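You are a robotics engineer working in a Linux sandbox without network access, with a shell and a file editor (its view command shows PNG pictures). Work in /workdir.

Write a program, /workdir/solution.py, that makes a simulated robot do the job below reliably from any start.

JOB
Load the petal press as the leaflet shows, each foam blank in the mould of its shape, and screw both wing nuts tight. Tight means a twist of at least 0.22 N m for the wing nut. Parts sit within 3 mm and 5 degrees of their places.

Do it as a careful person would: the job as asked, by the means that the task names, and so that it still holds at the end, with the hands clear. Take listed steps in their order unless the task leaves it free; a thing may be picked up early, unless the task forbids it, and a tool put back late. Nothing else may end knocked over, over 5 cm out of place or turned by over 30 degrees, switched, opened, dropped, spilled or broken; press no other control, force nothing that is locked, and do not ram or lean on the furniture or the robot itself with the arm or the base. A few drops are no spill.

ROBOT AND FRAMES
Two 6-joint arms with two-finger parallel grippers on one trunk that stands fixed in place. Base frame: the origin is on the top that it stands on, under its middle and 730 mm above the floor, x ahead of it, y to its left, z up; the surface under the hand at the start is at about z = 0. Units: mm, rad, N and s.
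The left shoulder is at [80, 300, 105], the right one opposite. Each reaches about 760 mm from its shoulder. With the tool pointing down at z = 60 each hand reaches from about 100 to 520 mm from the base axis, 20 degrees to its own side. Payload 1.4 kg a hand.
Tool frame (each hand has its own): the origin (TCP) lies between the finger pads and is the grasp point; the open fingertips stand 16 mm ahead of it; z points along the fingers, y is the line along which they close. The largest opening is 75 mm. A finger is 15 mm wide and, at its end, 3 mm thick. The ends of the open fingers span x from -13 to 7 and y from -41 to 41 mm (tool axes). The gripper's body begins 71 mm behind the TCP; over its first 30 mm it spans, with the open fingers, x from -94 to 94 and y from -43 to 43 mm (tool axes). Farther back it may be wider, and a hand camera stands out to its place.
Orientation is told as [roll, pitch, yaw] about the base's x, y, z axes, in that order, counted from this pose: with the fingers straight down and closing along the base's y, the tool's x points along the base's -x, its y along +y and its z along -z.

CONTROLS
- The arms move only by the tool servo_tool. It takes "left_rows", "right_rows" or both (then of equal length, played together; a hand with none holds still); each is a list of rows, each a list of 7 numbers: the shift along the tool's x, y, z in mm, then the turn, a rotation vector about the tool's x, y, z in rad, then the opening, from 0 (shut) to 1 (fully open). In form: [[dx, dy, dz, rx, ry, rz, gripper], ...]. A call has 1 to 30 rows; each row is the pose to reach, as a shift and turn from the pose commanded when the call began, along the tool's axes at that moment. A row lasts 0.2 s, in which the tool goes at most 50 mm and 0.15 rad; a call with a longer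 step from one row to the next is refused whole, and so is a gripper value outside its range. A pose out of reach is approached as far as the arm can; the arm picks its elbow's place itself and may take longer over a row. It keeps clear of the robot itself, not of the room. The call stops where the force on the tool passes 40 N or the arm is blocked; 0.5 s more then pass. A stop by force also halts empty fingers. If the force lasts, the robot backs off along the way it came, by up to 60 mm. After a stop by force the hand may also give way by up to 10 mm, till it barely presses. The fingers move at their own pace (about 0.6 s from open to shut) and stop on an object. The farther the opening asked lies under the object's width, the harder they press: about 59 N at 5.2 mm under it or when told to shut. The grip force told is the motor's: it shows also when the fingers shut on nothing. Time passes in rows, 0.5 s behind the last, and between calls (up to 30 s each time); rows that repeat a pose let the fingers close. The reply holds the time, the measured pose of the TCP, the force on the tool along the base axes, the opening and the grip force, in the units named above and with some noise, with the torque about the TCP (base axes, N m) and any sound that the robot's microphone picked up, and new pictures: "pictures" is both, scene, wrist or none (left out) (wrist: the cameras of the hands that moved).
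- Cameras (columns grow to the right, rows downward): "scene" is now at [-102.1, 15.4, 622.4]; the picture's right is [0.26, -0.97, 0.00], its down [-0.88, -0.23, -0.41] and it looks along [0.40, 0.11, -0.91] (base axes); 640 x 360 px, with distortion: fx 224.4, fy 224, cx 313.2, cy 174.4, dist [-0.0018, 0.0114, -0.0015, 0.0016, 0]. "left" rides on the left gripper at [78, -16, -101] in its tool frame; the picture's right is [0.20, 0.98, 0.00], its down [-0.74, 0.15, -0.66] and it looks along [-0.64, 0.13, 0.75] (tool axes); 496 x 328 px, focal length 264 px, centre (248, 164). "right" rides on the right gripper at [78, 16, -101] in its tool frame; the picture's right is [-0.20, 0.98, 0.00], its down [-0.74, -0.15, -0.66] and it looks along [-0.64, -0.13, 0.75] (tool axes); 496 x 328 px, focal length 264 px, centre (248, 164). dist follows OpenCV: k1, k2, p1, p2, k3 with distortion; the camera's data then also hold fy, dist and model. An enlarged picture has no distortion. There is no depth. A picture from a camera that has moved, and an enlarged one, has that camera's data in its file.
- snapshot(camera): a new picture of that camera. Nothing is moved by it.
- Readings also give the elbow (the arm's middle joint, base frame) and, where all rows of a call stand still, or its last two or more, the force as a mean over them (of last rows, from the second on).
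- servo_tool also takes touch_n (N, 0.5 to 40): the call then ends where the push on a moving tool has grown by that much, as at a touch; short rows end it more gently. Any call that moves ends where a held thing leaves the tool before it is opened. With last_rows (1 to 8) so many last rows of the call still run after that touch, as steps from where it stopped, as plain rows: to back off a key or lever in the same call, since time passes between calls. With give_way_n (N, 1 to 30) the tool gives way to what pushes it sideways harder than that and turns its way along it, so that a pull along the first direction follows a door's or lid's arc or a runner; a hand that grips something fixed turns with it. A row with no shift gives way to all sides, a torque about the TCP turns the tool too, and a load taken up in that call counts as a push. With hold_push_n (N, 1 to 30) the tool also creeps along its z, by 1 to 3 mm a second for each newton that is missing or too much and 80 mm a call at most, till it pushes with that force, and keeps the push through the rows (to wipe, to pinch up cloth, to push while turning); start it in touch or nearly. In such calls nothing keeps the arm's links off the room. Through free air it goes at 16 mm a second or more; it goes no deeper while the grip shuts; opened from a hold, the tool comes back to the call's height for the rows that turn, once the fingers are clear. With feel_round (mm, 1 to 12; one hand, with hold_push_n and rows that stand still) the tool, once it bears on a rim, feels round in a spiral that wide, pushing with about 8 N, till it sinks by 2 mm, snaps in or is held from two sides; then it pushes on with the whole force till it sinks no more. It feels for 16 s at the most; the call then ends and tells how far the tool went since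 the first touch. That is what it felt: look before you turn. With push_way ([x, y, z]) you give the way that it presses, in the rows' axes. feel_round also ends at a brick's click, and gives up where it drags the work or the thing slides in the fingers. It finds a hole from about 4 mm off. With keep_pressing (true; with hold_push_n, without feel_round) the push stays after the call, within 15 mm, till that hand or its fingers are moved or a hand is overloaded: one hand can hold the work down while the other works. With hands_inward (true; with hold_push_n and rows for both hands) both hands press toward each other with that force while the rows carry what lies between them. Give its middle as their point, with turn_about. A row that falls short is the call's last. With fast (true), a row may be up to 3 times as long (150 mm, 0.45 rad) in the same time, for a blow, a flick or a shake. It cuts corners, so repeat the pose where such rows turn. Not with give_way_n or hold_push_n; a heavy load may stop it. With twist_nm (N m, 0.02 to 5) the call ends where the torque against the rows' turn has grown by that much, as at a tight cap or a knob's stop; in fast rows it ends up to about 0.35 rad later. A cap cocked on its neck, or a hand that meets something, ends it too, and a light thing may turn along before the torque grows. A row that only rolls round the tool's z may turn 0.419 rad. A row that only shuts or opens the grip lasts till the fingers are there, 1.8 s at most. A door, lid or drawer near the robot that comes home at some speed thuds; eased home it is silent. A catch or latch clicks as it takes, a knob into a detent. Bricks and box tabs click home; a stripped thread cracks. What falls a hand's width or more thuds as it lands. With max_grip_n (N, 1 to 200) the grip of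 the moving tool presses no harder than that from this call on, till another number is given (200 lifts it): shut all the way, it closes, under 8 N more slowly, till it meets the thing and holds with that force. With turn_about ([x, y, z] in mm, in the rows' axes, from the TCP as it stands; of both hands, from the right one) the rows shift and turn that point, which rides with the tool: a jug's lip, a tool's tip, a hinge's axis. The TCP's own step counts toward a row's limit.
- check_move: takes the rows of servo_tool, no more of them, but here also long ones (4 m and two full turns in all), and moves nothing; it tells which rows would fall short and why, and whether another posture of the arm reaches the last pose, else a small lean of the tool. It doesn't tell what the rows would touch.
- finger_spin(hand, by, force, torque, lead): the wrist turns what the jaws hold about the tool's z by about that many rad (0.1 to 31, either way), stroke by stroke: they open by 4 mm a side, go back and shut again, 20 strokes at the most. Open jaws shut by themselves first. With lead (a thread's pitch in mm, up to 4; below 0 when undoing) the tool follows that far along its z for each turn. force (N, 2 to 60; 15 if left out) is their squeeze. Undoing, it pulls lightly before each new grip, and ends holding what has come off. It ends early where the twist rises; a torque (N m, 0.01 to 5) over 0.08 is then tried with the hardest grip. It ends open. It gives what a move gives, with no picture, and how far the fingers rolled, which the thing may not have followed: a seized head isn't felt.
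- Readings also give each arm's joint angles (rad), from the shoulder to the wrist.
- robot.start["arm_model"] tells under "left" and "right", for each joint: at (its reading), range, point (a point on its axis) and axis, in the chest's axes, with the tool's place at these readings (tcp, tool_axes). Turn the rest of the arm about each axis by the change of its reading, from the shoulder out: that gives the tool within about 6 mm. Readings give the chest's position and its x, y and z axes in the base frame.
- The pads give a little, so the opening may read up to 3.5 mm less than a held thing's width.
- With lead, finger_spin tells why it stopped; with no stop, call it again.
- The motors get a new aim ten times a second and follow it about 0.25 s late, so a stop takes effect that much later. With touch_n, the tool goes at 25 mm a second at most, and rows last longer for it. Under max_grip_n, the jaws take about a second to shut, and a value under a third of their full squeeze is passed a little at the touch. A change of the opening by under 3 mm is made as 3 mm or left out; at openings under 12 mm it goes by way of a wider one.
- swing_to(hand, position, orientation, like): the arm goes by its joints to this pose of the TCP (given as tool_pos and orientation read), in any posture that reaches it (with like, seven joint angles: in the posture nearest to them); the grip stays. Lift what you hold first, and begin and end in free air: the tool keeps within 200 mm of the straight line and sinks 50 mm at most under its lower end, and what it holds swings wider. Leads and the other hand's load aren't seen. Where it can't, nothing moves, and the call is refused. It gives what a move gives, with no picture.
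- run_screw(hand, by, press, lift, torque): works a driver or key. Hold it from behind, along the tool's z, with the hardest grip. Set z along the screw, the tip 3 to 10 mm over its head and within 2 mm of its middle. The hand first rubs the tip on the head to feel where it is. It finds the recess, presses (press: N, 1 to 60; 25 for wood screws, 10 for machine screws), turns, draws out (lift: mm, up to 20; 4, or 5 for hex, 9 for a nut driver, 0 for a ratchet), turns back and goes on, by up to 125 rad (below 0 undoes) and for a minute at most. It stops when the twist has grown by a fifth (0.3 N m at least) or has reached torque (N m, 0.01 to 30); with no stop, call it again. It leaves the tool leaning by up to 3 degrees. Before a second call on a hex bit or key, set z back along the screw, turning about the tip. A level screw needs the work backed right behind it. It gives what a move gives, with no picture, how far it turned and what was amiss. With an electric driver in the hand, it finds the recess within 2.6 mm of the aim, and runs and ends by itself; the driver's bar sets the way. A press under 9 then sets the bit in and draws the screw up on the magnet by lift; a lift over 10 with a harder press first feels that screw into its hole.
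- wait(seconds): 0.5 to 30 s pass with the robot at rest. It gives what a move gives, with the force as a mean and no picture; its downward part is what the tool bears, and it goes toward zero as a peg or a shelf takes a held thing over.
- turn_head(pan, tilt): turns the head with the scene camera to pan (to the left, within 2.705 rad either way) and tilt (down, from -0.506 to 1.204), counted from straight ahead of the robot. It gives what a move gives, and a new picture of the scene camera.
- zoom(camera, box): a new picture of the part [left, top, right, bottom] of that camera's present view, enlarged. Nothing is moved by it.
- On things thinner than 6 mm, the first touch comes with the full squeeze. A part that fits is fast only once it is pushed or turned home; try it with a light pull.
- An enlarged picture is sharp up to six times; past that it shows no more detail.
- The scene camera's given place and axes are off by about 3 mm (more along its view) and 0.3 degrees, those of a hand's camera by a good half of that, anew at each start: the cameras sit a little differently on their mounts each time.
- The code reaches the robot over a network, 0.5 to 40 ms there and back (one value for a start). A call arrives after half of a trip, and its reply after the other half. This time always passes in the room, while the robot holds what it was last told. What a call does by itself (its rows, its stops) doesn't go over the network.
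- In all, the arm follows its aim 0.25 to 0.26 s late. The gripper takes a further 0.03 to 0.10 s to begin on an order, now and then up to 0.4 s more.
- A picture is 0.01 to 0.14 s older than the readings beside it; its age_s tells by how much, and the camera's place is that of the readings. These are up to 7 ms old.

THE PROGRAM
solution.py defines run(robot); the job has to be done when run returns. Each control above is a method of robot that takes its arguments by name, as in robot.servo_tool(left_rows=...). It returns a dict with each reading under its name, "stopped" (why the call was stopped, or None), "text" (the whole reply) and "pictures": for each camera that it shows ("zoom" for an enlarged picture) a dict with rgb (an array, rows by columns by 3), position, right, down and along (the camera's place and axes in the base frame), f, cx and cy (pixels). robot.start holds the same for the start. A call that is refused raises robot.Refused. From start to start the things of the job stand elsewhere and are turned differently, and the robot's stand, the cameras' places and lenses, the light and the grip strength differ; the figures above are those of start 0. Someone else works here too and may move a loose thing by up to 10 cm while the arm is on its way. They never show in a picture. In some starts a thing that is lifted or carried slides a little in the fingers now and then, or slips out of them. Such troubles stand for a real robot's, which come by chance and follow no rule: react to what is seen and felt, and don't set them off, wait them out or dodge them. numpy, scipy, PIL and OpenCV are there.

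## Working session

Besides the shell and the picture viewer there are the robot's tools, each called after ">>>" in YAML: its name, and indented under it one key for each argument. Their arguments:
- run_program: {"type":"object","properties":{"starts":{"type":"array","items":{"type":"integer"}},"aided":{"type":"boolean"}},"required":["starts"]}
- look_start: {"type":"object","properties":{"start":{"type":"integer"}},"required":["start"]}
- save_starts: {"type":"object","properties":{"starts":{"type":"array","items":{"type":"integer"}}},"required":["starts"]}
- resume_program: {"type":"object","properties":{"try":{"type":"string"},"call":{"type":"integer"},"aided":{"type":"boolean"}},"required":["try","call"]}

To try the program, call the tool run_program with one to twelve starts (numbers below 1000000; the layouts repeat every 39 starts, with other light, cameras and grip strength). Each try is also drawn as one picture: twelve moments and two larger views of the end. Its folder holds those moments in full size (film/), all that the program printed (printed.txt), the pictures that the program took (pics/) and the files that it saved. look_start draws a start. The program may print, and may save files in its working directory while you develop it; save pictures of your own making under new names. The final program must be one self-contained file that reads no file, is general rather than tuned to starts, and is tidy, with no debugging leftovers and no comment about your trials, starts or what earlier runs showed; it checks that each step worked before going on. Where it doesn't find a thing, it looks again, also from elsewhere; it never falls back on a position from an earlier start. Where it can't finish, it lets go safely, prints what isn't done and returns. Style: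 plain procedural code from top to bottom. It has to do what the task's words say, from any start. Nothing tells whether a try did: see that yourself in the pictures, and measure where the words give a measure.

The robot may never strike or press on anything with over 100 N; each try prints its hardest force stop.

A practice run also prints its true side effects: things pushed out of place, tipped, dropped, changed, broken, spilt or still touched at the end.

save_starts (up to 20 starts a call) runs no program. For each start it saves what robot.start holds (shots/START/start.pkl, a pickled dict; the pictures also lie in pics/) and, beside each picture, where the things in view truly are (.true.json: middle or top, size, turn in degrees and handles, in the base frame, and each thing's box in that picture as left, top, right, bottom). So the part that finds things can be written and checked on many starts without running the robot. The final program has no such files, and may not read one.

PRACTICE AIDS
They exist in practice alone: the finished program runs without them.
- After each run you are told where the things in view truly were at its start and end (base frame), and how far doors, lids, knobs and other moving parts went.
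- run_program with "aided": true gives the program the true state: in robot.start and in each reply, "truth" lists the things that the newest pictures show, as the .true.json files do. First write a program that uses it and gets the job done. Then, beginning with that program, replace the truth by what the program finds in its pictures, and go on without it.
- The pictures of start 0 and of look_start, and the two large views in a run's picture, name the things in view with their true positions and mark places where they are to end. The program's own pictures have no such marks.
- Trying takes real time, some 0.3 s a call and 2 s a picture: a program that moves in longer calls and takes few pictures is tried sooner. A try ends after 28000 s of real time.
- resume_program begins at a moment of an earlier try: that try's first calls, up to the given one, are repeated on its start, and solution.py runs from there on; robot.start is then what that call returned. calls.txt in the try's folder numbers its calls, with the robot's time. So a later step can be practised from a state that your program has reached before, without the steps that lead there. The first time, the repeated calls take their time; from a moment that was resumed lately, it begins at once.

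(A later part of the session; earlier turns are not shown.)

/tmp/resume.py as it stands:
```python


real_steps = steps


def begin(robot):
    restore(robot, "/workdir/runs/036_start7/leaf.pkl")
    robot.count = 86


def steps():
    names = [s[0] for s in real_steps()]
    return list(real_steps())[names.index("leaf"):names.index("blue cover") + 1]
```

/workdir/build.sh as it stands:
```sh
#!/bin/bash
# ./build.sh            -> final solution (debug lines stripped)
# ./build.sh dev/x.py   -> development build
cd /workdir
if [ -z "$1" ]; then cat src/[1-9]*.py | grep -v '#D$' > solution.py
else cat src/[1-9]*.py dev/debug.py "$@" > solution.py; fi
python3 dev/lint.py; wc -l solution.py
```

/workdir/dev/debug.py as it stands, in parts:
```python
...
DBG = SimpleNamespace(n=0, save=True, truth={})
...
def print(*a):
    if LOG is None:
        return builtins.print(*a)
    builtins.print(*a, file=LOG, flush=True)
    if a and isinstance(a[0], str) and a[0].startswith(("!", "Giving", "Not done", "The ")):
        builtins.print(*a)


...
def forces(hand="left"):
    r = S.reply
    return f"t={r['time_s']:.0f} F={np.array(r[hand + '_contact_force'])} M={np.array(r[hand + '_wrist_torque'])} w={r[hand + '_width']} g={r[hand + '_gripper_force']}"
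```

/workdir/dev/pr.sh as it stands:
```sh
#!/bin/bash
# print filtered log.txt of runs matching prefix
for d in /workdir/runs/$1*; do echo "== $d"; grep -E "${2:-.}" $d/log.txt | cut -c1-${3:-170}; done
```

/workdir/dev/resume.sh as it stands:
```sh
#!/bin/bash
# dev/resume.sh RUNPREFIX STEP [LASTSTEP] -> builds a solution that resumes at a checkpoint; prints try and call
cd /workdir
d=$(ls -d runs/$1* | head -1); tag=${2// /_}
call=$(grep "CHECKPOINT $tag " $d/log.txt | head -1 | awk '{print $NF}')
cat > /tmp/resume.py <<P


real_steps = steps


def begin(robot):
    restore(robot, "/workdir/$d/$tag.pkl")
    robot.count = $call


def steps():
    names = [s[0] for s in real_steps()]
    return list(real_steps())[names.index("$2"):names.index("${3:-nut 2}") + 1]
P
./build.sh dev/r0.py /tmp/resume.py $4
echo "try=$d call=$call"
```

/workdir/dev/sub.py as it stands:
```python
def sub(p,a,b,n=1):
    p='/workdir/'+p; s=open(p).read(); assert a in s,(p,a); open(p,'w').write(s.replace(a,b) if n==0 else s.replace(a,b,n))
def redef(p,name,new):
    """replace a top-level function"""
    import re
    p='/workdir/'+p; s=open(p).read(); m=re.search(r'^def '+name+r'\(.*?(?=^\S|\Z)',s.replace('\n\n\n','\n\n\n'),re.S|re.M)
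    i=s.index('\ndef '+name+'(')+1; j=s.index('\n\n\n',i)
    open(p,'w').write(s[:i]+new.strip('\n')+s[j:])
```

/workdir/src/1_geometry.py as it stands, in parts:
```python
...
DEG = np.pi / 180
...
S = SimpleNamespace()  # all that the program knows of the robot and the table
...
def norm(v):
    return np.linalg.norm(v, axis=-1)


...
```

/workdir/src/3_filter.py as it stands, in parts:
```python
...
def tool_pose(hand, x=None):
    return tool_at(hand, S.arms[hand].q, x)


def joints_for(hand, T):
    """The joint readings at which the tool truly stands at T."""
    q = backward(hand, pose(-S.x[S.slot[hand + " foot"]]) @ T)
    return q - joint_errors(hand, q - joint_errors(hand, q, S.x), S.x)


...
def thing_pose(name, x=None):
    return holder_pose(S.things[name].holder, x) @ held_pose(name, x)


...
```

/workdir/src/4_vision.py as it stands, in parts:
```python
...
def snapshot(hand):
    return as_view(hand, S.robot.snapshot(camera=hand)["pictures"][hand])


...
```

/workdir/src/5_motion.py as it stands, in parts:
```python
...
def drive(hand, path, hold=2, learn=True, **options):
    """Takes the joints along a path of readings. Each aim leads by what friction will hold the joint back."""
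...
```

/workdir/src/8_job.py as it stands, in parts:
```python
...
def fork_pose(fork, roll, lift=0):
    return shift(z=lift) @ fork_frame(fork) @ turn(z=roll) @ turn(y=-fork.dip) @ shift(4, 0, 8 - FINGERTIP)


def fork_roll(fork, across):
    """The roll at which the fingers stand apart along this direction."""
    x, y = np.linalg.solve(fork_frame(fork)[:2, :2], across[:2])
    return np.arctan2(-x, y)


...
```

View /workdir/pics/a.png

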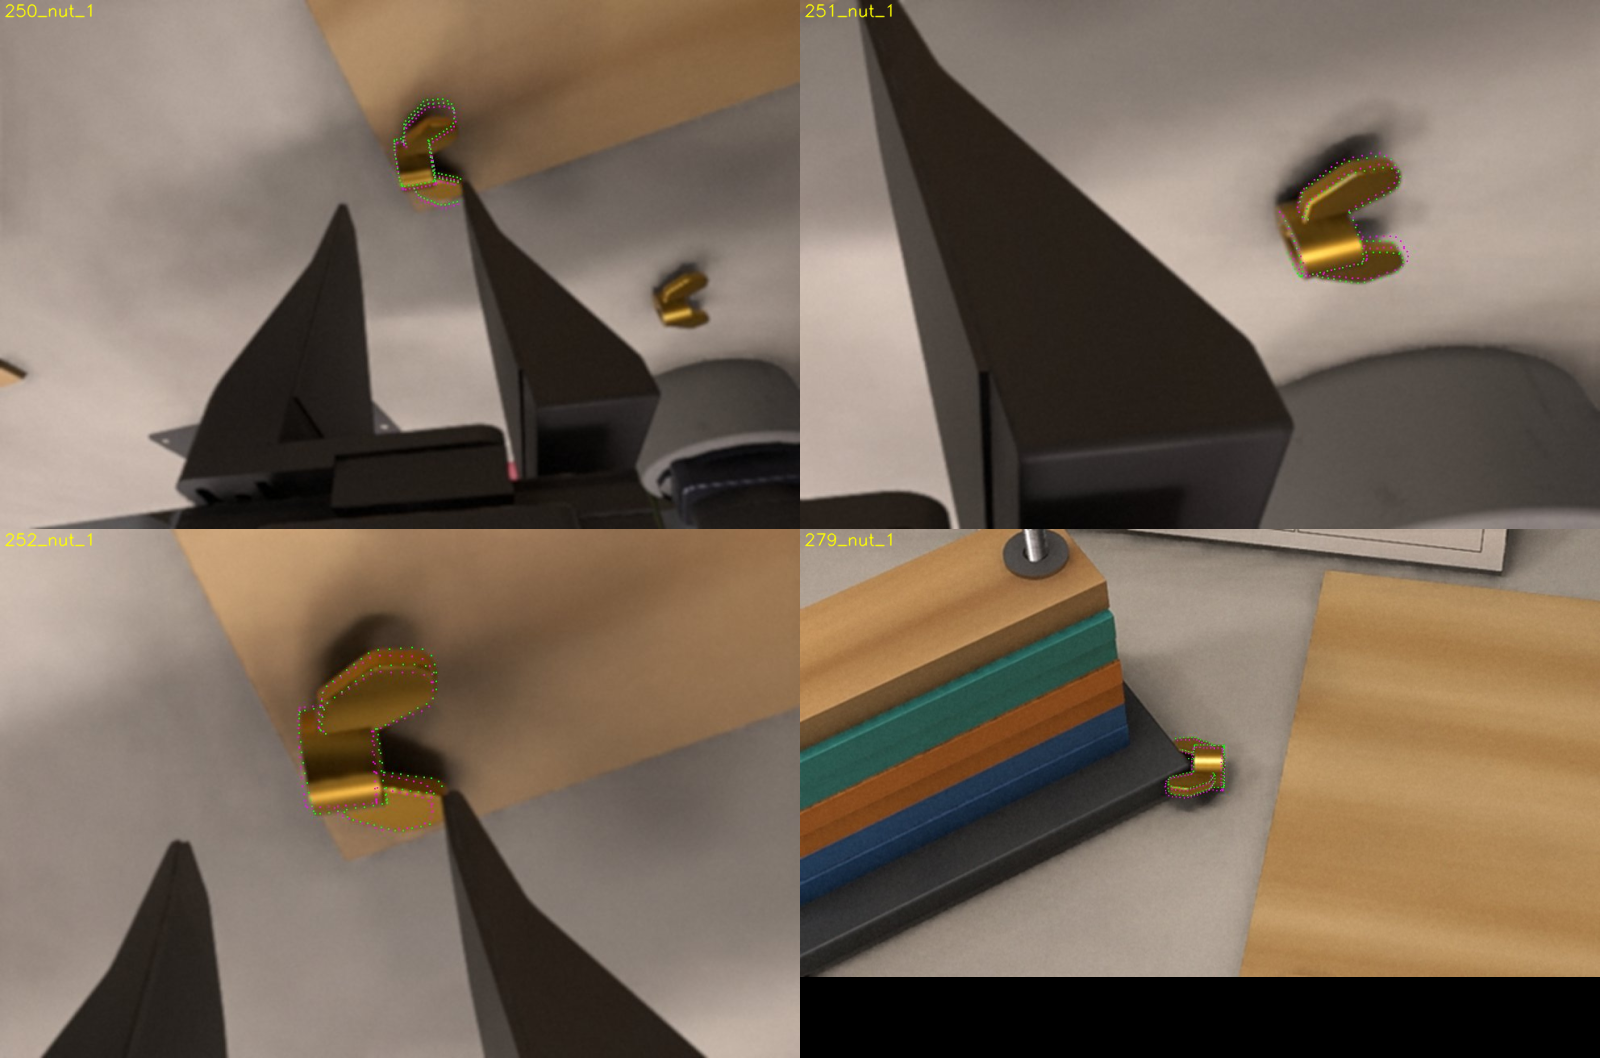

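```bash
cd /workdir && cat > dev/e21.py <<'E'


def press_home(fork):
    hand, first = fork.hand, fork_roll(fork, tool_pose(fork.hand)[:3, 1])
    for roll in np.arange(first + 1.5 * DEG, min(first + 75 * DEG, fork.last + 12 * DEG), 2 * DEG):
        if not drive(hand, [joints_for(hand, fork_pose(fork, roll))], hold=3, learn=False):
            return False
        r = S.robot.snapshot(camera=hand)
        nut = min((t for t in r["truth"] if "nut" in t["name"]), key=lambda t: norm(np.array(t["centre"]) - thing_pose(fork.nut)[:3, 3]))
        base = [t["yaw"] for t in r["truth"] if "base" in t["name"]]
        F, M = np.array(S.reply[hand + "_contact_force"]), np.array(S.reply[hand + "_wrist_torque"])
        T = tool_pose(hand)
        j6 = -(M + np.cross(0.044 * T[:3, 0], F)) @ T[:3, 2]
        print(f"   twist {roll / DEG:.0f} is {fork_roll(fork, T[:3, 1]) / DEG:.1f} {forces(hand)} j6 {j6:.2f} nut {nut['yaw']} {base}")
        if M[2] > 1.5:
            return True
    return False
E
dev/resume.sh 042_start43 "nut 1" "nut 2" dev/e21.py
```

```text
2105 solution.py
try=runs/042_start43 call=430
```

```bash
cd /workdir && python3 - <<'E'
import sys; sys.path.insert(0,'dev')
from sub import *
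sub('dev/e21.py','if M[2] > 1.5:','DBG.peak = max(getattr(DBG, "peak", 0), M[2]); DBG.steps = getattr(DBG, "steps", 0) + 1\n        if M[2] > 1.6 or "crack" in S.reply["text"] or DBG.steps > 60:\n            DBG.steps = 0')
E
dev/resume.sh 042_start43 "nut 1" "nut 2" dev/e21.py
```

```text
2107 solution.py
try=runs/042_start43 call=430
```

>>> resume_program:
  try: "runs/042_start43"
  call: 430
  aided: true

```text
start 43: the program ran to its end; ended at 1890 s after 768 calls; force stops 1, the hardest at 40 N; side effects: none; picture: runs/043_start43/film.png
truly, at the start (base frame, mm): press base middle [274.0, 211.0, 59.0], turned 147.0 degrees; petal mould middle [356.0, 566.0, 12.0], turned -92.0 degrees; leaf blank middle [351.0, 404.0, 16.0], turned -92.0 degrees; mould cover middle [535.0, -169.0, 12.0], turned -133.0 degrees; petal mould middle [492.0, 570.0, 12.0], turned 36.0 degrees; lily blank middle [456.0, 401.0, 16.0], turned -92.0 degrees; mould cover middle [368.0, -144.0, 12.0], turned -88.0 degrees; petal mould middle [164.0, 605.0, 10.0], turned -155.0 degrees; mould cover middle [208.0, -162.0, 12.0], turned 161.0 degrees; clamp bar middle [471.0, 80.0, 13.0], turned 77.0 degrees; washer middle [302.0, 47.0, 15.0], turned 92.0 degrees; washer middle [304.0, -15.0, 15.0], turned 92.0 degrees; wing nut middle [211.0, 17.0, 14.0], turned 87.0 degrees; wing nut middle [264.0, -53.0, 14.0], turned 121.0 degrees; parts board middle [366.0, -82.0, 7.0], turned -88.0 degrees; parts board middle [354.0, 504.0, 7.0], turned -92.0 degrees
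truly, at the end (base frame, mm): press base middle [274.0, 212.0, 59.0], turned 147.0 degrees; petal mould middle [273.0, 211.0, 20.0], turned 147.0 degrees; mould cover middle [274.0, 212.0, 32.0], turned 147.0 degrees; petal mould middle [274.0, 211.0, 44.0], turned -33.0 degrees; mould cover middle [275.0, 212.0, 56.0], turned -33.0 degrees; petal mould middle [274.0, 212.0, 68.0], turned 147.0 degrees; mould cover middle [274.0, 211.0, 80.0], turned 147.0 degrees; clamp bar middle [274.0, 212.0, 93.0], turned 146.0 degrees; washer middle [216.0, 250.0, 101.0], turned 88.0 degrees; washer middle [332.0, 174.0, 100.0], turned -28.0 degrees; wing nut middle [333.0, 173.0, 112.0], turned 143.0 degrees; wing nut middle [216.0, 250.0, 112.0], turned -161.0 degrees
! setback: the nut 2 isn't where it was
! setback: the nut 2 isn't where it was
! setback: the nut 2 isn't where it was
! setback: the nut 2 isn't where it was
! setback: the nut 2 isn't where it was
Not done: the bar in the press, the blue mould in the press, the blue cover in the press, the leaf in the press, the orange mould in the press, the orange cover in the press, the lily in the press, the teal mould in the press, the teal cover in the press, the tulip in the press, the washer 1 in the press, the washer 2 in the press
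```

```bash
cd /workdir; dev/pr.sh 043 "^STEP|setback|slip|STOP|SHORT|SOUND|stroke 1[0-9]|twist" 150
```

```text
== /workdir/runs/043_start43
STEP nut 1
   stroke 10 wings -122 end 95 z 103.3 tight False
   STOPPED stopped in row 4 (left hand): the held thing left the tool; the commanded pose is now the measured one
   stroke 11 wings -122 end 95 z 102.7 tight False
   STOPPED stopped in row 19 (left hand): the torque grew by the amount asked; the commanded pose is now the measured one
   twist 71 is 69.3 t=975 F=[-4.1  0.3 -1.5] M=[-0.03 -0.04  0.33] w=25.4 g=20.0 j6 0.51 nut 143.0 [147.0]
   twist 73 is 70.5 t=976 F=[ 0.1 -3.3  6.2] M=[-0.15  0.07  0.41] w=25.4 g=20.5 j6 0.38 nut 143.0 [147.0]
   twist 75 is 72.1 t=978 F=[ 2.5 -5.9  4. ] M=[-0.04  0.01  0.46] w=25.6 g=21.5 j6 0.30 nut 143.0 [147.0]
   twist 77 is 74.4 t=979 F=[ 4.2 -5.   4.9] M=[-0.05  0.08  0.44] w=25.9 g=22.6 j6 0.21 nut 143.0 [147.0]
   twist 79 is 76.2 t=981 F=[ 2.1 -5.1  3.2] M=[0.   0.01 0.51] w=26.0 g=27.7 j6 0.36 nut 143.0 [147.0]
   twist 81 is 77.7 t=982 F=[ 2.4 -4.7  5.6] M=[0.   0.04 0.57] w=26.1 g=28.4 j6 0.40 nut 143.0 [147.0]
   twist 83 is 79.9 t=983 F=[ 2.9 -6.6  3.9] M=[0.02 0.03 0.56] w=26.3 g=29.4 j6 0.34 nut 143.0 [147.0]
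   twist 85 is 81.9 t=985 F=[ 2.8 -5.1  3.6] M=[-0.05 -0.01  0.52] w=26.4 g=30.3 j6 0.32 nut 143.0 [147.0]
   twist 87 is 83.7 t=986 F=[ 2.8 -5.6  4.5] M=[ 0.03 -0.05  0.54] w=26.5 g=31.1 j6 0.31 nut 143.0 [147.0]
   twist 89 is 86.2 t=988 F=[ 2.5 -6.6  3.9] M=[ 0.08 -0.01  0.56] w=26.7 g=32.1 j6 0.32 nut 143.0 [147.0]
   twist 91 is 88.1 t=989 F=[-1.8 -5.7  6. ] M=[ 0.05 -0.07  0.54] w=26.8 g=33.0 j6 0.47 nut 143.0 [147.0]
   twist 93 is 90.7 t=990 F=[ 2.3 -6.6  4.1] M=[ 0.09 -0.08  0.5 ] w=26.9 g=33.1 j6 0.25 nut 143.0 [147.0]
   twist 95 is 92.6 t=992 F=[-1.7 -5.   6.9] M=[ 0.08 -0.1   0.49] w=26.9 g=33.5 j6 0.40 nut 143.0 [147.0]
   twist 97 is 95.7 t=993 F=[ 1.4 -5.   4.1] M=[0.   0.   0.29] w=26.7 g=31.9 j6 0.10 nut 143.0 [147.0]
   twist 99 is 97.4 t=995 F=[ 1.7 -6.5  4.3] M=[0.13 0.   0.4 ] w=26.7 g=31.8 j6 0.15 nut 143.0 [147.0]
   twist 101 is 99.2 t=996 F=[-2.3 -4.7  6.7] M=[ 0.04 -0.01  0.39] w=26.7 g=32.3 j6 0.32 nut 143.0 [147.0]
   STOPPED stopped in row 4 (left hand): the held thing left the tool; the commanded pose is now the measured one
   twist 103 is 103.3 t=1000 F=[ 2.4 -5.5  4.2] M=[0.03 0.07 0.11] w=23.9 g=0.0 j6 -0.14 nut 143.0 [147.0]
   twist 105 is 104.5 t=1001 F=[-2.8 -5.6  9.1] M=[ 0.11 -0.03  0.18] w=24.1 g=0.7 j6 0.07 nut 143.0 [147.0]
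   twist 107 is 107.0 t=1002 F=[ 0.1 -6.   4.5] M=[0.1  0.05 0.15] w=24.1 g=0.0 j6 -0.05 nut 143.0 [147.0]
   stroke 12 wings -124 end 107 z 102.0 tight False
   stroke 13 wings -113 end 94 z 101.5 tight False
   STOPPED stopped in row 16 (left hand): the torque grew by the amount asked; the commanded pose is now the measured one
   twist -44 is -44.3 t=1047 F=[ 1.4 -3.4 10.2] M=[ 0.18 -0.04  0.23] w=23.8 g=0.1 j6 0.42 nut 143.0 [147.0]
   twist -42 is -43.1 t=1049 F=[-1.3 -3.1  8. ] M=[0.21 0.03 0.25] w=23.7 g=0.0 j6 0.38 nut 143.0 [147.0]
   twist -40 is -41.2 t=1050 F=[-0.8 -2.8  9.4] M=[ 0.24 -0.16  0.25] w=23.7 g=0.1 j6 0.37 nut 143.0 [147.0]
   twist -38 is -38.5 t=1052 F=[-1.5 -1.6  8.4] M=[ 0.16 -0.05  0.11] w=23.7 g=0.0 j6 0.18 nut 143.0 [147.0]
   twist -36 is -36.8 t=1053 F=[-2.6 -1.   7.6] M=[0.14 0.   0.17] w=23.7 g=0.1 j6 0.21 nut 143.0 [147.0]
   twist -34 is -34.5 t=1054 F=[-6.8  0.7  3. ] M=[ 0.12 -0.17  0.18] w=23.8 g=0.1 j6 0.09 nut 143.0 [147.0]
   twist -32 is -32.2 t=1056 F=[-5.4 -1.9  3.7] M=[ 0.06 -0.03  0.08] w=23.7 g=0.1 j6 0.14 nut 143.0 [147.0]
   twist -30 is -30.2 t=1057 F=[-5.2 -2.6  2.5] M=[ 0.05 -0.05  0.07] w=23.7 g=0.0 j6 0.16 nut 143.0 [147.0]
   twist -28 is -28.1 t=1059 F=[-2.6 -1.2  8.2] M=[0.14 0.02 0.07] w=23.7 g=0.0 j6 0.14 nut 143.0 [147.0]
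   twist -26 is -25.8 t=1060 F=[-3.2 -1.4  6.7] M=[0.06 0.02 0.06] w=23.7 g=0.0 j6 0.14 nut 143.0 [147.0]
   twist -24 is -24.5 t=1061 F=[-7.2 -0.8  3.1] M=[ 0.12 -0.12  0.12] w=23.7 g=0.0 j6 0.15 nut 143.0 [147.0]
   twist -22 is -21.8 t=1063 F=[-6.  -0.2  2.9] M=[ 0.   -0.09  0.12] w=23.8 g=0.1 j6 0.14 nut 143.0 [147.0]
   twist -20 is -20.3 t=1064 F=[-6.1 -1.4  4.1] M=[ 0.13 -0.08  0.08] w=23.7 g=0.0 j6 0.16 nut 143.0 [147.0]
   twist -18 is -18.1 t=1066 F=[-6.4 -1.4  4.1] M=[ 0.06 -0.08  0.11] w=23.7 g=0.0 j6 0.21 nut 143.0 [147.0]
   twist -16 is -16.0 t=1067 F=[-7.4  0.3  3.5] M=[ 0.05 -0.1   0.07] w=23.7 g=0.0 j6 0.11 nut 143.0 [147.0]
   twist -14 is -14.4 t=1068 F=[-7.1 -1.   3.7] M=[ 0.   -0.09  0.12] w=23.7 g=0.1 j6 0.22 nut 143.0 [147.0]
   twist -12 is -12.3 t=1070 F=[-6.7 -1.9  5.9] M=[ 0.1  -0.13  0.1 ] w=23.7 g=0.0 j6 0.25 nut 143.0 [147.0]
   twist -10 is -10.0 t=1071 F=[-8.1 -0.7  0.9] M=[-0.02 -0.05  0.09] w=23.7 g=0.1 j6 0.21 nut 143.0 [147.0]
   twist -8 is -8.4 t=1072 F=[-3.5 -4.   8.7] M=[ 0.19 -0.11  0.11] w=23.5 g=0.0 j6 0.33 nut 143.0 [147.0]
   twist -6 is -6.2 t=1074 F=[-4.1 -1.1  6.6] M=[0.03 0.04 0.05] w=23.7 g=0.1 j6 0.18 nut 143.0 [147.0]
   twist -4 is -4.7 t=1075 F=[-2.1 -3.9  9.4] M=[ 0.11 -0.06  0.07] w=23.5 g=0.1 j6 0.28 nut 143.0 [147.0]
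   twist -2 is -2.2 t=1077 F=[-1.6 -3.1  9.6] M=[ 0.06 -0.14  0.07] w=23.7 g=0.2 j6 0.24 nut 143.0 [147.0]
   twist 0 is -0.5 t=1078 F=[-2.5 -3.3 10.4] M=[ 0.13 -0.21  0.09] w=23.5 g=0.0 j6 0.28 nut 143.0 [147.0]
   twist 2 is 1.8 t=1080 F=[-4.1 -1.8  7. ] M=[ 0.01 -0.11  0.1 ] w=23.7 g=0.1 j6 0.26 nut 143.0 [147.0]
   twist 4 is 3.2 t=1081 F=[-4.3 -3.5  7.8] M=[ 0.11 -0.19  0.09] w=23.5 g=0.0 j6 0.32 nut 143.0 [147.0]
   twist 6 is 5.6 t=1082 F=[-2.5 -2.1 10.1] M=[ 0.02 -0.12  0.08] w=23.7 g=0.0 j6 0.23 nut 143.0 [147.0]
   twist 8 is 7.6 t=1084 F=[-3.3 -3.3  8.8] M=[ 0.07 -0.21  0.1 ] w=23.5 g=0.0 j6 0.30 nut 143.0 [147.0]
   twist 10 is 9.2 t=1085 F=[-3.8 -3.3  9.4] M=[ 0.11 -0.21  0.15] w=23.4 g=0.0 j6 0.37 nut 143.0 [147.0]
   twist 12 is 10.9 t=1086 F=[-4.6 -2.9  8.9] M=[ 0.1  -0.22  0.12] w=23.4 g=0.0 j6 0.34 nut 143.0 [147.0]
   twist 14 is 12.9 t=1088 F=[-1.4 -4.6 10.3] M=[ 0.05 -0.24  0.11] w=23.5 g=0.1 j6 0.31 nut 143.0 [147.0]
   twist 16 is 15.0 t=1089 F=[-2.7 -3.4 10.3] M=[ 0.   -0.21  0.16] w=23.5 g=0.1 j6 0.36 nut 143.0 [147.0]
   twist 18 is 16.7 t=1091 F=[-4.1 -3.8  9.7] M=[-0.01 -0.2   0.14] w=23.5 g=0.0 j6 0.39 nut 143.0 [147.0]
   twist 20 is 18.7 t=1092 F=[-2.1 -3.9 10.6] M=[-0.06 -0.2   0.13] w=23.5 g=0.0 j6 0.33 nut 143.0 [147.0]
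   twist 22 is 21.1 t=1094 F=[-3.1 -3.8  8.2] M=[ 0.1  -0.1   0.06] w=23.5 g=0.1 j6 0.28 nut 143.0 [147.0]
   twist 24 is 23.3 t=1095 F=[-2.8 -4.1  9.7] M=[ 0.07 -0.14  0.08] w=23.4 g=0.1 j6 0.30 nut 143.0 [147.0]
   twist 26 is 25.0 t=1096 F=[-3.  -3.7  9. ] M=[ 0.11 -0.04  0.06] w=23.4 g=0.1 j6 0.28 nut 143.0 [147.0]
   twist 28 is 27.4 t=1098 F=[-1.5 -4.5  7.3] M=[ 0.06 -0.03  0.06] w=23.5 g=0.0 j6 0.25 nut 143.0 [147.0]
   stroke 14 wings -126 end 27 z 101.6 tight False
   STOPPED stopped in row 5 (left hand): the held thing left the tool; the commanded pose is now the measured one
   stroke 15 wings 12 end 93 z 102.5 tight False
   stroke 16 wings -79 end 94 z 102.1 tight False
   stroke 17 wings -126 end 94 z 101.5 tight False
   stroke 18 wings -126 end 94 z 100.9 tight False
   stroke 19 wings -126 end 94 z 99.5 tight False
   STOPPED stopped in row 13 (left hand): the torque grew by the amount asked; the commanded pose is now the measured one
   twist 57 is 55.9 t=1224 F=[-3.2  3.5 -0.9] M=[-0.15 -0.04  0.29] w=23.7 g=9.5 j6 0.42 nut 143.0 [147.0]
   twist 59 is 57.7 t=1225 F=[ 2.2 -1.1  2.1] M=[-0.15  0.04  0.3 ] w=23.9 g=11.2 j6 0.22 nut 143.0 [147.0]
   twist 61 is 59.2 t=1226 F=[ 3.9 -3.4  2.3] M=[-0.02  0.04  0.39] w=24.2 g=13.4 j6 0.23 nut 143.0 [147.0]
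   twist 63 is 60.8 t=1228 F=[ 5.6 -4.6  2.9] M=[0.02 0.16 0.41] w=24.6 g=16.0 j6 0.17 nut 143.0 [147.0]
   twist 65 is 62.0 t=1229 F=[ 4.8 -3.3  2. ] M=[-0.12  0.08  0.5 ] w=25.0 g=17.6 j6 0.30 nut 143.0 [147.0]
   STOPPED stopped in row 5 (left hand): the held thing left the tool; the commanded pose is now the measured one
STEP nut 2
! setback: the nut 2 isn't where it was
! setback: the nut 2 isn't where it was
! setback: the nut 2 isn't where it was
! setback: the nut 2 isn't where it was
! setback: the nut 2 isn't where it was
   stroke 10 wings -113 end 103 z 103.2 tight False
   STOPPED stopped in row 4 (left hand): the held thing left the tool; the commanded pose is now the measured one
   stroke 11 wings -113 end 102 z 102.7 tight False
   STOPPED stopped in row 15 (left hand): the held thing left the tool; the commanded pose is now the measured one
   stroke 12 wings -115 end 104 z 102.1 tight False
   STOPPED stopped in row 15 (left hand): the force on the tool passed its limit at 40 N (the readings are from after the stop); the commanded pose is
   twist -43 is -42.8 t=1782 F=[-0.4 -1.6 17.7] M=[0.26 0.15 0.07] w=23.9 g=0.0 j6 0.23 nut -159.0 [147.0]
   twist -41 is -40.9 t=1784 F=[-0.8 -0.8 16.7] M=[0.22 0.14 0.1 ] w=23.9 g=0.1 j6 0.22 nut -159.0 [147.0]
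   twist -39 is -39.0 t=1785 F=[-1.2 -1.  16. ] M=[0.21 0.14 0.14] w=23.8 g=0.1 j6 0.26 nut -159.0 [147.0]
   twist -37 is -36.9 t=1786 F=[-1.2 -1.6 16.4] M=[0.22 0.15 0.08] w=23.8 g=0.0 j6 0.23 nut -159.0 [147.0]
   twist -35 is -34.8 t=1788 F=[-2.6 -0.8 16.4] M=[0.17 0.05 0.1 ] w=23.9 g=0.2 j6 0.19 nut -159.0 [147.0]
   twist -33 is -33.0 t=1789 F=[-2.6 -1.7 14.6] M=[0.21 0.11 0.06] w=23.8 g=0.1 j6 0.18 nut -159.0 [147.0]
   twist -31 is -31.0 t=1791 F=[-2.4 -0.5 14.6] M=[0.22 0.12 0.09] w=23.8 g=0.1 j6 0.16 nut -159.0 [147.0]
   twist -29 is -28.7 t=1792 F=[-2.4  0.1 14.3] M=[0.13 0.08 0.08] w=23.9 g=0.1 j6 0.14 nut -159.0 [147.0]
   twist -27 is -26.8 t=1793 F=[-3.3  0.  14.5] M=[0.13 0.04 0.07] w=23.9 g=0.0 j6 0.12 nut -159.0 [147.0]
   twist -25 is -24.9 t=1795 F=[-3.6 -0.8 14.9] M=[ 0.17 -0.02  0.05] w=23.8 g=0.0 j6 0.13 nut -159.0 [147.0]
   twist -23 is -22.9 t=1796 F=[-3.7 -1.3 15. ] M=[ 0.15 -0.01  0.07] w=23.8 g=0.0 j6 0.17 nut -159.0 [147.0]
   twist -21 is -20.4 t=1798 F=[-1.7 -2.  10.7] M=[0.11 0.09 0.07] w=23.7 g=0.1 j6 0.21 nut -159.0 [147.0]
   twist -19 is -19.1 t=1799 F=[-0.7 -4.4 11.3] M=[0.16 0.01 0.1 ] w=23.7 g=0.1 j6 0.33 nut -159.0 [147.0]
   twist -17 is -17.1 t=1800 F=[-0.9 -2.9 10.5] M=[0.05 0.   0.07] w=23.7 g=0.0 j6 0.25 nut -159.0 [147.0]
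   twist -15 is -15.3 t=1802 F=[-2.  -3.1 11.1] M=[0.09 0.01 0.09] w=23.7 g=0.1 j6 0.28 nut -159.0 [147.0]
   twist -13 is -13.1 t=1803 F=[-1.5 -2.8 11.1] M=[ 0.08 -0.02  0.09] w=23.7 g=0.0 j6 0.26 nut -159.0 [147.0]
   twist -11 is -11.1 t=1804 F=[-1.8 -2.3 12.2] M=[ 0.11 -0.03  0.05] w=23.7 g=0.1 j6 0.20 nut -159.0 [147.0]
   twist -9 is -9.0 t=1806 F=[-1.5 -3.5  9.2] M=[ 0.08 -0.04  0.07] w=23.7 g=0.1 j6 0.26 nut -159.0 [147.0]
   twist -7 is -6.9 t=1807 F=[-2.3 -3.  10.6] M=[-0.01 -0.02  0.08] w=23.7 g=0.0 j6 0.28 nut -159.0 [147.0]
   twist -5 is -4.7 t=1809 F=[-2.9 -4.7 10.3] M=[ 0.08 -0.04  0.08] w=23.7 g=0.0 j6 0.33 nut -159.0 [147.0]
   twist -3 is -3.2 t=1810 F=[-2.  -2.7 11.3] M=[ 0.   -0.01  0.09] w=23.7 g=0.0 j6 0.27 nut -159.0 [147.0]
   twist -1 is -0.9 t=1812 F=[-1.3 -2.6 11.4] M=[0.01 0.02 0.06] w=23.7 g=0.0 j6 0.23 nut -159.0 [147.0]
   twist 1 is 1.1 t=1813 F=[-3.7 -3.4 10.9] M=[ 0.06 -0.05  0.05] w=23.7 g=0.1 j6 0.27 nut -159.0 [147.0]
   twist 3 is 2.7 t=1814 F=[-4.2 -5.  11.5] M=[ 0.12 -0.04  0.11] w=23.5 g=0.0 j6 0.39 nut -159.0 [147.0]
   twist 5 is 5.0 t=1816 F=[-3.9 -3.  11.4] M=[ 0.04 -0.05  0.11] w=23.7 g=0.0 j6 0.32 nut -159.0 [147.0]
   twist 7 is 7.0 t=1817 F=[-3.7 -2.9 12.4] M=[ 0.   -0.01  0.06] w=23.7 g=0.0 j6 0.28 nut -159.0 [147.0]
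   twist 9 is 9.1 t=1818 F=[-4.8 -4.3 10.3] M=[ 0.08 -0.07  0.11] w=23.7 g=0.0 j6 0.38 nut -159.0 [147.0]
   twist 11 is 10.8 t=1820 F=[-4.2 -4.1 11.6] M=[ 0.07 -0.02  0.07] w=23.7 g=0.1 j6 0.33 nut -159.0 [147.0]
   twist 13 is 13.1 t=1821 F=[-4.8 -2.1 10.2] M=[-0.05 -0.03  0.07] w=23.7 g=0.1 j6 0.28 nut -159.0 [147.0]
   twist 15 is 14.2 t=1823 F=[-4.8 -4.4 12.3] M=[ 0.12 -0.14  0.12] w=23.5 g=0.0 j6 0.38 nut -159.0 [147.0]
   twist 17 is 16.9 t=1824 F=[-2.3 -4.4 12.9] M=[ 0.12 -0.07  0.07] w=23.7 g=0.0 j6 0.28 nut -159.0 [147.0]
   twist 19 is 18.5 t=1825 F=[-2.  -3.7 12.9] M=[ 0.02 -0.07  0.08] w=23.7 g=0.1 j6 0.27 nut -159.0 [147.0]
   twist 21 is 20.4 t=1827 F=[-3.8 -4.6 13.4] M=[ 0.03 -0.1   0.09] w=23.7 g=0.1 j6 0.35 nut -159.0 [147.0]
   twist 23 is 23.1 t=1828 F=[-4.2 -3.  13. ] M=[ 0.05 -0.12  0.05] w=23.7 g=0.1 j6 0.26 nut -159.0 [147.0]
   twist 25 is 24.3 t=1830 F=[-3.5 -5.9 14.3] M=[ 0.08 -0.09  0.13] w=23.5 g=0.1 j6 0.41 nut -159.0 [147.0]
   twist 27 is 26.9 t=1831 F=[-2.3 -4.2 14.7] M=[-0.03 -0.04  0.09] w=23.7 g=0.1 j6 0.30 nut -159.0 [147.0]
   twist 29 is 28.2 t=1832 F=[-3.8 -5.5 15.2] M=[ 0.09 -0.17  0.13] w=23.5 g=0.0 j6 0.38 nut -159.0 [147.0]
   stroke 13 wings -116 end 28 z 102.3 tight False
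   STOPPED stopped in row 13 (left hand): the torque grew by the amount asked; the commanded pose is now the measured one
   twist 4 is 1.4 t=1845 F=[ 3.4 -0.9  1.6] M=[ 0.03 -0.1  -0.07] w=23.1 g=0.3 j6 -0.09 nut -161.0 [147.0]
   twist 6 is 2.0 t=1846 F=[ 1.5 -0.4  1.7] M=[ 0.01 -0.1   0.07] w=23.1 g=0.1 j6 0.06 nut -161.0 [147.0]
   twist 8 is 3.8 t=1848 F=[2.9 0.1 2.3] M=[0.05 0.1  0.1 ] w=23.3 g=1.2 j6 0.04 nut -161.0 [147.0]
   twist 10 is 4.7 t=1849 F=[1.2 0.1 2.1] M=[0.03 0.12 0.29] w=23.1 g=3.0 j6 0.26 nut -161.0 [147.0]
   twist 12 is 5.7 t=1851 F=[ 4.  -0.2  3.6] M=[0.05 0.13 0.46] w=23.7 g=5.6 j6 0.39 nut -161.0 [147.0]
   twist 14 is 6.8 t=1852 F=[2.6 0.2 2.4] M=[-0.04  0.14  0.57] w=24.2 g=8.8 j6 0.52 nut -161.0 [147.0]
   twist 16 is 7.6 t=1853 F=[3.7 0.  2.1] M=[-0.04  0.1   0.73] w=24.4 g=10.1 j6 0.66 nut -161.0 [147.0]
   twist 18 is 8.4 t=1855 F=[3.5 1.3 2.3] M=[-0.07  0.17  0.93] w=25.0 g=18.0 j6 0.81 nut -161.0 [147.0]
   twist 20 is 13.1 t=1857 F=[ 3.7 -1.2  1.8] M=[ 0.13 -0.02  0.46] w=24.4 g=15.1 j6 0.39 nut -161.0 [147.0]
   twist 22 is 14.9 t=1858 F=[ 2.4 -1.2  3.1] M=[0.16 0.04 0.54] w=25.0 g=17.7 j6 0.48 nut -161.0 [147.0]
   twist 24 is 17.1 t=1860 F=[ 4.2 -1.1  2. ] M=[0.07 0.09 0.56] w=25.4 g=19.8 j6 0.47 nut -161.0 [147.0]
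   twist 26 is 18.5 t=1861 F=[ 5.3 -0.1  2.5] M=[0.11 0.17 0.64] w=25.5 g=20.7 j6 0.47 nut -161.0 [147.0]
   twist 28 is 20.8 t=1862 F=[ 5.  -1.   2.7] M=[0.07 0.07 0.52] w=25.9 g=22.9 j6 0.39 nut -161.0 [147.0]
   twist 30 is 23.0 t=1864 F=[ 3.5 -2.6  2.6] M=[0.09 0.14 0.63] w=26.0 g=28.3 j6 0.58 nut -161.0 [147.0]
   twist 32 is 24.4 t=1865 F=[5.6 0.  3.8] M=[-0.01  0.28  0.62] w=26.0 g=28.5 j6 0.44 nut -161.0 [147.0]
   twist 34 is 26.1 t=1866 F=[ 4.  -1.1  2.6] M=[0.14 0.12 0.65] w=26.3 g=29.0 j6 0.52 nut -161.0 [147.0]
   twist 36 is 28.6 t=1868 F=[ 5.1 -0.2  2.7] M=[0.01 0.27 0.58] w=26.4 g=30.7 j6 0.41 nut -161.0 [147.0]
   twist 38 is 30.6 t=1869 F=[ 4.5 -1.7  3.1] M=[0.08 0.15 0.61] w=26.7 g=31.1 j6 0.48 nut -161.0 [147.0]
   twist 40 is 32.6 t=1871 F=[ 5.4 -1.6  3.2] M=[0.13 0.21 0.57] w=26.7 g=31.9 j6 0.39 nut -161.0 [147.0]
   twist 42 is 35.1 t=1872 F=[ 7.  -0.2  3.4] M=[-0.01  0.43  0.54] w=26.8 g=33.0 j6 0.30 nut -161.0 [147.0]
   twist 44 is 36.9 t=1874 F=[ 3.9 -2.5  3.1] M=[0.02 0.16 0.51] w=26.9 g=33.5 j6 0.41 nut -161.0 [147.0]
   twist 46 is 39.4 t=1875 F=[ 5.8 -1.1  2.7] M=[0.03 0.26 0.5 ] w=27.0 g=33.6 j6 0.30 nut -161.0 [147.0]
   twist 48 is 41.6 t=1876 F=[ 4.5 -2.8  2.9] M=[0.06 0.15 0.46] w=27.0 g=34.5 j6 0.33 nut -161.0 [147.0]
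   twist 50 is 43.6 t=1878 F=[ 4.8 -2.9  3.1] M=[0.12 0.3  0.48] w=27.0 g=33.1 j6 0.33 nut -161.0 [147.0]
   STOPPED stopped in row 5 (left hand): the held thing left the tool; the commanded pose is now the measured one
   stroke 14 wings -39 end 44 z 102.6 tight True
```

```bash
cd /workdir && sed -n '/^STEP nut 2/,$p' runs/043_start43/log.txt | grep -E "fit#.*nut|setback|overlap|TRUTH wing|gripped|align" | cut -c1-120 | head -36; grep -h -E "fit#.* nut" runs/042_start43/log.txt | awk '{print $5}' | tr '\n' ' '
```

```text
   fit#300 right nut 2: q=0.78 n=95 chi=0.4 d=[ 1.1  -1.36 -1.32 -0.01 -0.24  0.18]
   fit#301 right nut 2: q=0.77 n=120 chi=0.9 d=[-0.44 -0.51 -0.24 -0.06 -0.19  0.02]
   TRUTH wing nut (264.0, -50.0, 13.0) 118.0 123
   fit#302 right nut 2: q=0.32 n=121 chi=0.0 d=[ 0.01  0.07  0.76 -0.02  0.13 -0.03]
   nut overlap 0.66
   fit#303 right nut 2: q=0.62 n=130 chi=1.8 d=[-1.88 -0.57 -2.61 -3.36 -1.85 -2.64]
! setback: the nut 2 isn't where it was
   TRUTH wing nut (261.0, -55.0, 14.0) 126.0 90
   fit#304 right nut 2: q=0.42 n=129 chi=0.0 d=[-10.97   0.81  -2.46  -0.66   0.14  -3.55]
! setback: the nut 2 isn't where it was
   nut overlap 0.84
   fit#305 scene nut 2: q=0.77 n=136 chi=0.4 d=[-1.15  1.88 -1.35 -0.01 -1.75  0.12]
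   fit#306 right nut 2: q=0.76 n=111 chi=0.4 d=[ 0.73 -0.05 -0.53 -0.05 -0.22 -0.02]
   fit#307 right nut 2: q=0.77 n=114 chi=0.1 d=[-0.28  0.11 -0.04 -0.04 -0.34 -0.01]
   TRUTH wing nut (258.0, -54.0, 13.0) 120.0 123
   fit#308 right nut 2: q=0.36 n=121 chi=0.0 d=[ 0.74 -3.42 -1.84 -0.12 -0.21 -0.44]
   nut overlap 0.62
   fit#309 right nut 2: q=0.63 n=132 chi=2.7 d=[-1.34 -0.92 -2.77 -5.14 -1.29 -3.36]
! setback: the nut 2 isn't where it was
   TRUTH wing nut (255.0, -59.0, 14.0) 124.0 90
   fit#310 right nut 2: q=0.41 n=129 chi=0.0 d=[-8.05  0.55 -2.6  -0.41 -0.42 -2.11]
! setback: the nut 2 isn't where it was
   nut overlap 0.83
   fit#311 scene nut 2: q=0.76 n=136 chi=0.7 d=[-1.23  2.2  -1.48  1.68 -1.96  0.15]
   fit#312 right nut 2: q=0.77 n=109 chi=0.2 d=[ 0.92 -0.54 -0.67 -0.05 -0.22  0.03]
   fit#313 right nut 2: q=0.79 n=109 chi=0.2 d=[-0.17  0.09  0.22 -0.11 -0.37 -0.08]
   TRUTH wing nut (257.0, -55.0, 13.0) 123.0 123
   fit#314 right nut 2: q=0.35 n=118 chi=0.0 d=[-0.04 -1.27  2.36 -0.08  0.47 -0.59]
   nut overlap 0.63
   fit#315 right nut 2: q=0.63 n=126 chi=4.6 d=[-2.11 -1.36 -2.73 -7.36 -2.31 -6.55]
! setback: the nut 2 isn't where it was
   TRUTH wing nut (256.0, -55.0, 13.0) 123.0 123
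   fit#316 left nut 2: q=0.74 n=121 chi=0.5 d=[-0.43 -0.47 -0.66 -0.07 -0.03 -0.06]
   fit#317 left nut 2: q=0.78 n=129 chi=1.6 d=[ 0.49  0.15 -0.81  0.16  0.13  0.18]
   fit#318 left nut 2: q=0.67 n=136 chi=0.1 d=[ 0.14  0.14 -0.07  0.12  0.11  0.11]
   align 5 [ 0.63 -0.63  3.99 -1.48  0.69  0.77]
q=0.76 q=0.77 q=0.65 q=0.59 q=0.57 q=0.35 q=0.48 q=0.77 q=0.76 q=0.79 q=0.76 q=0.84 q=0.89 q=0.86 q=0.85 q=0.90 q=0.84 q=0.89 q=0.87 q=0.91 q=0.87 q=0.86 q=0.89 q=0.85 q=0.83 q=0.84 q=0.79 q=0.81 q=0.79 q=0.81 q=0.77 q=0.75 q=0.74 q=0.68 q=0.56 q=0.78 q=0.80 q=0.74 q=0.81 q=0.85 q=0.82 q=0.83 q=0.88 q=0.84 q=0.78 q=0.75 q=0.79 q=0.75 q=0.77 q=0.82 q=0.78 q=0.76 q=0.77 q=0.81 q=0.80 q=0.77 q=0.77 
```

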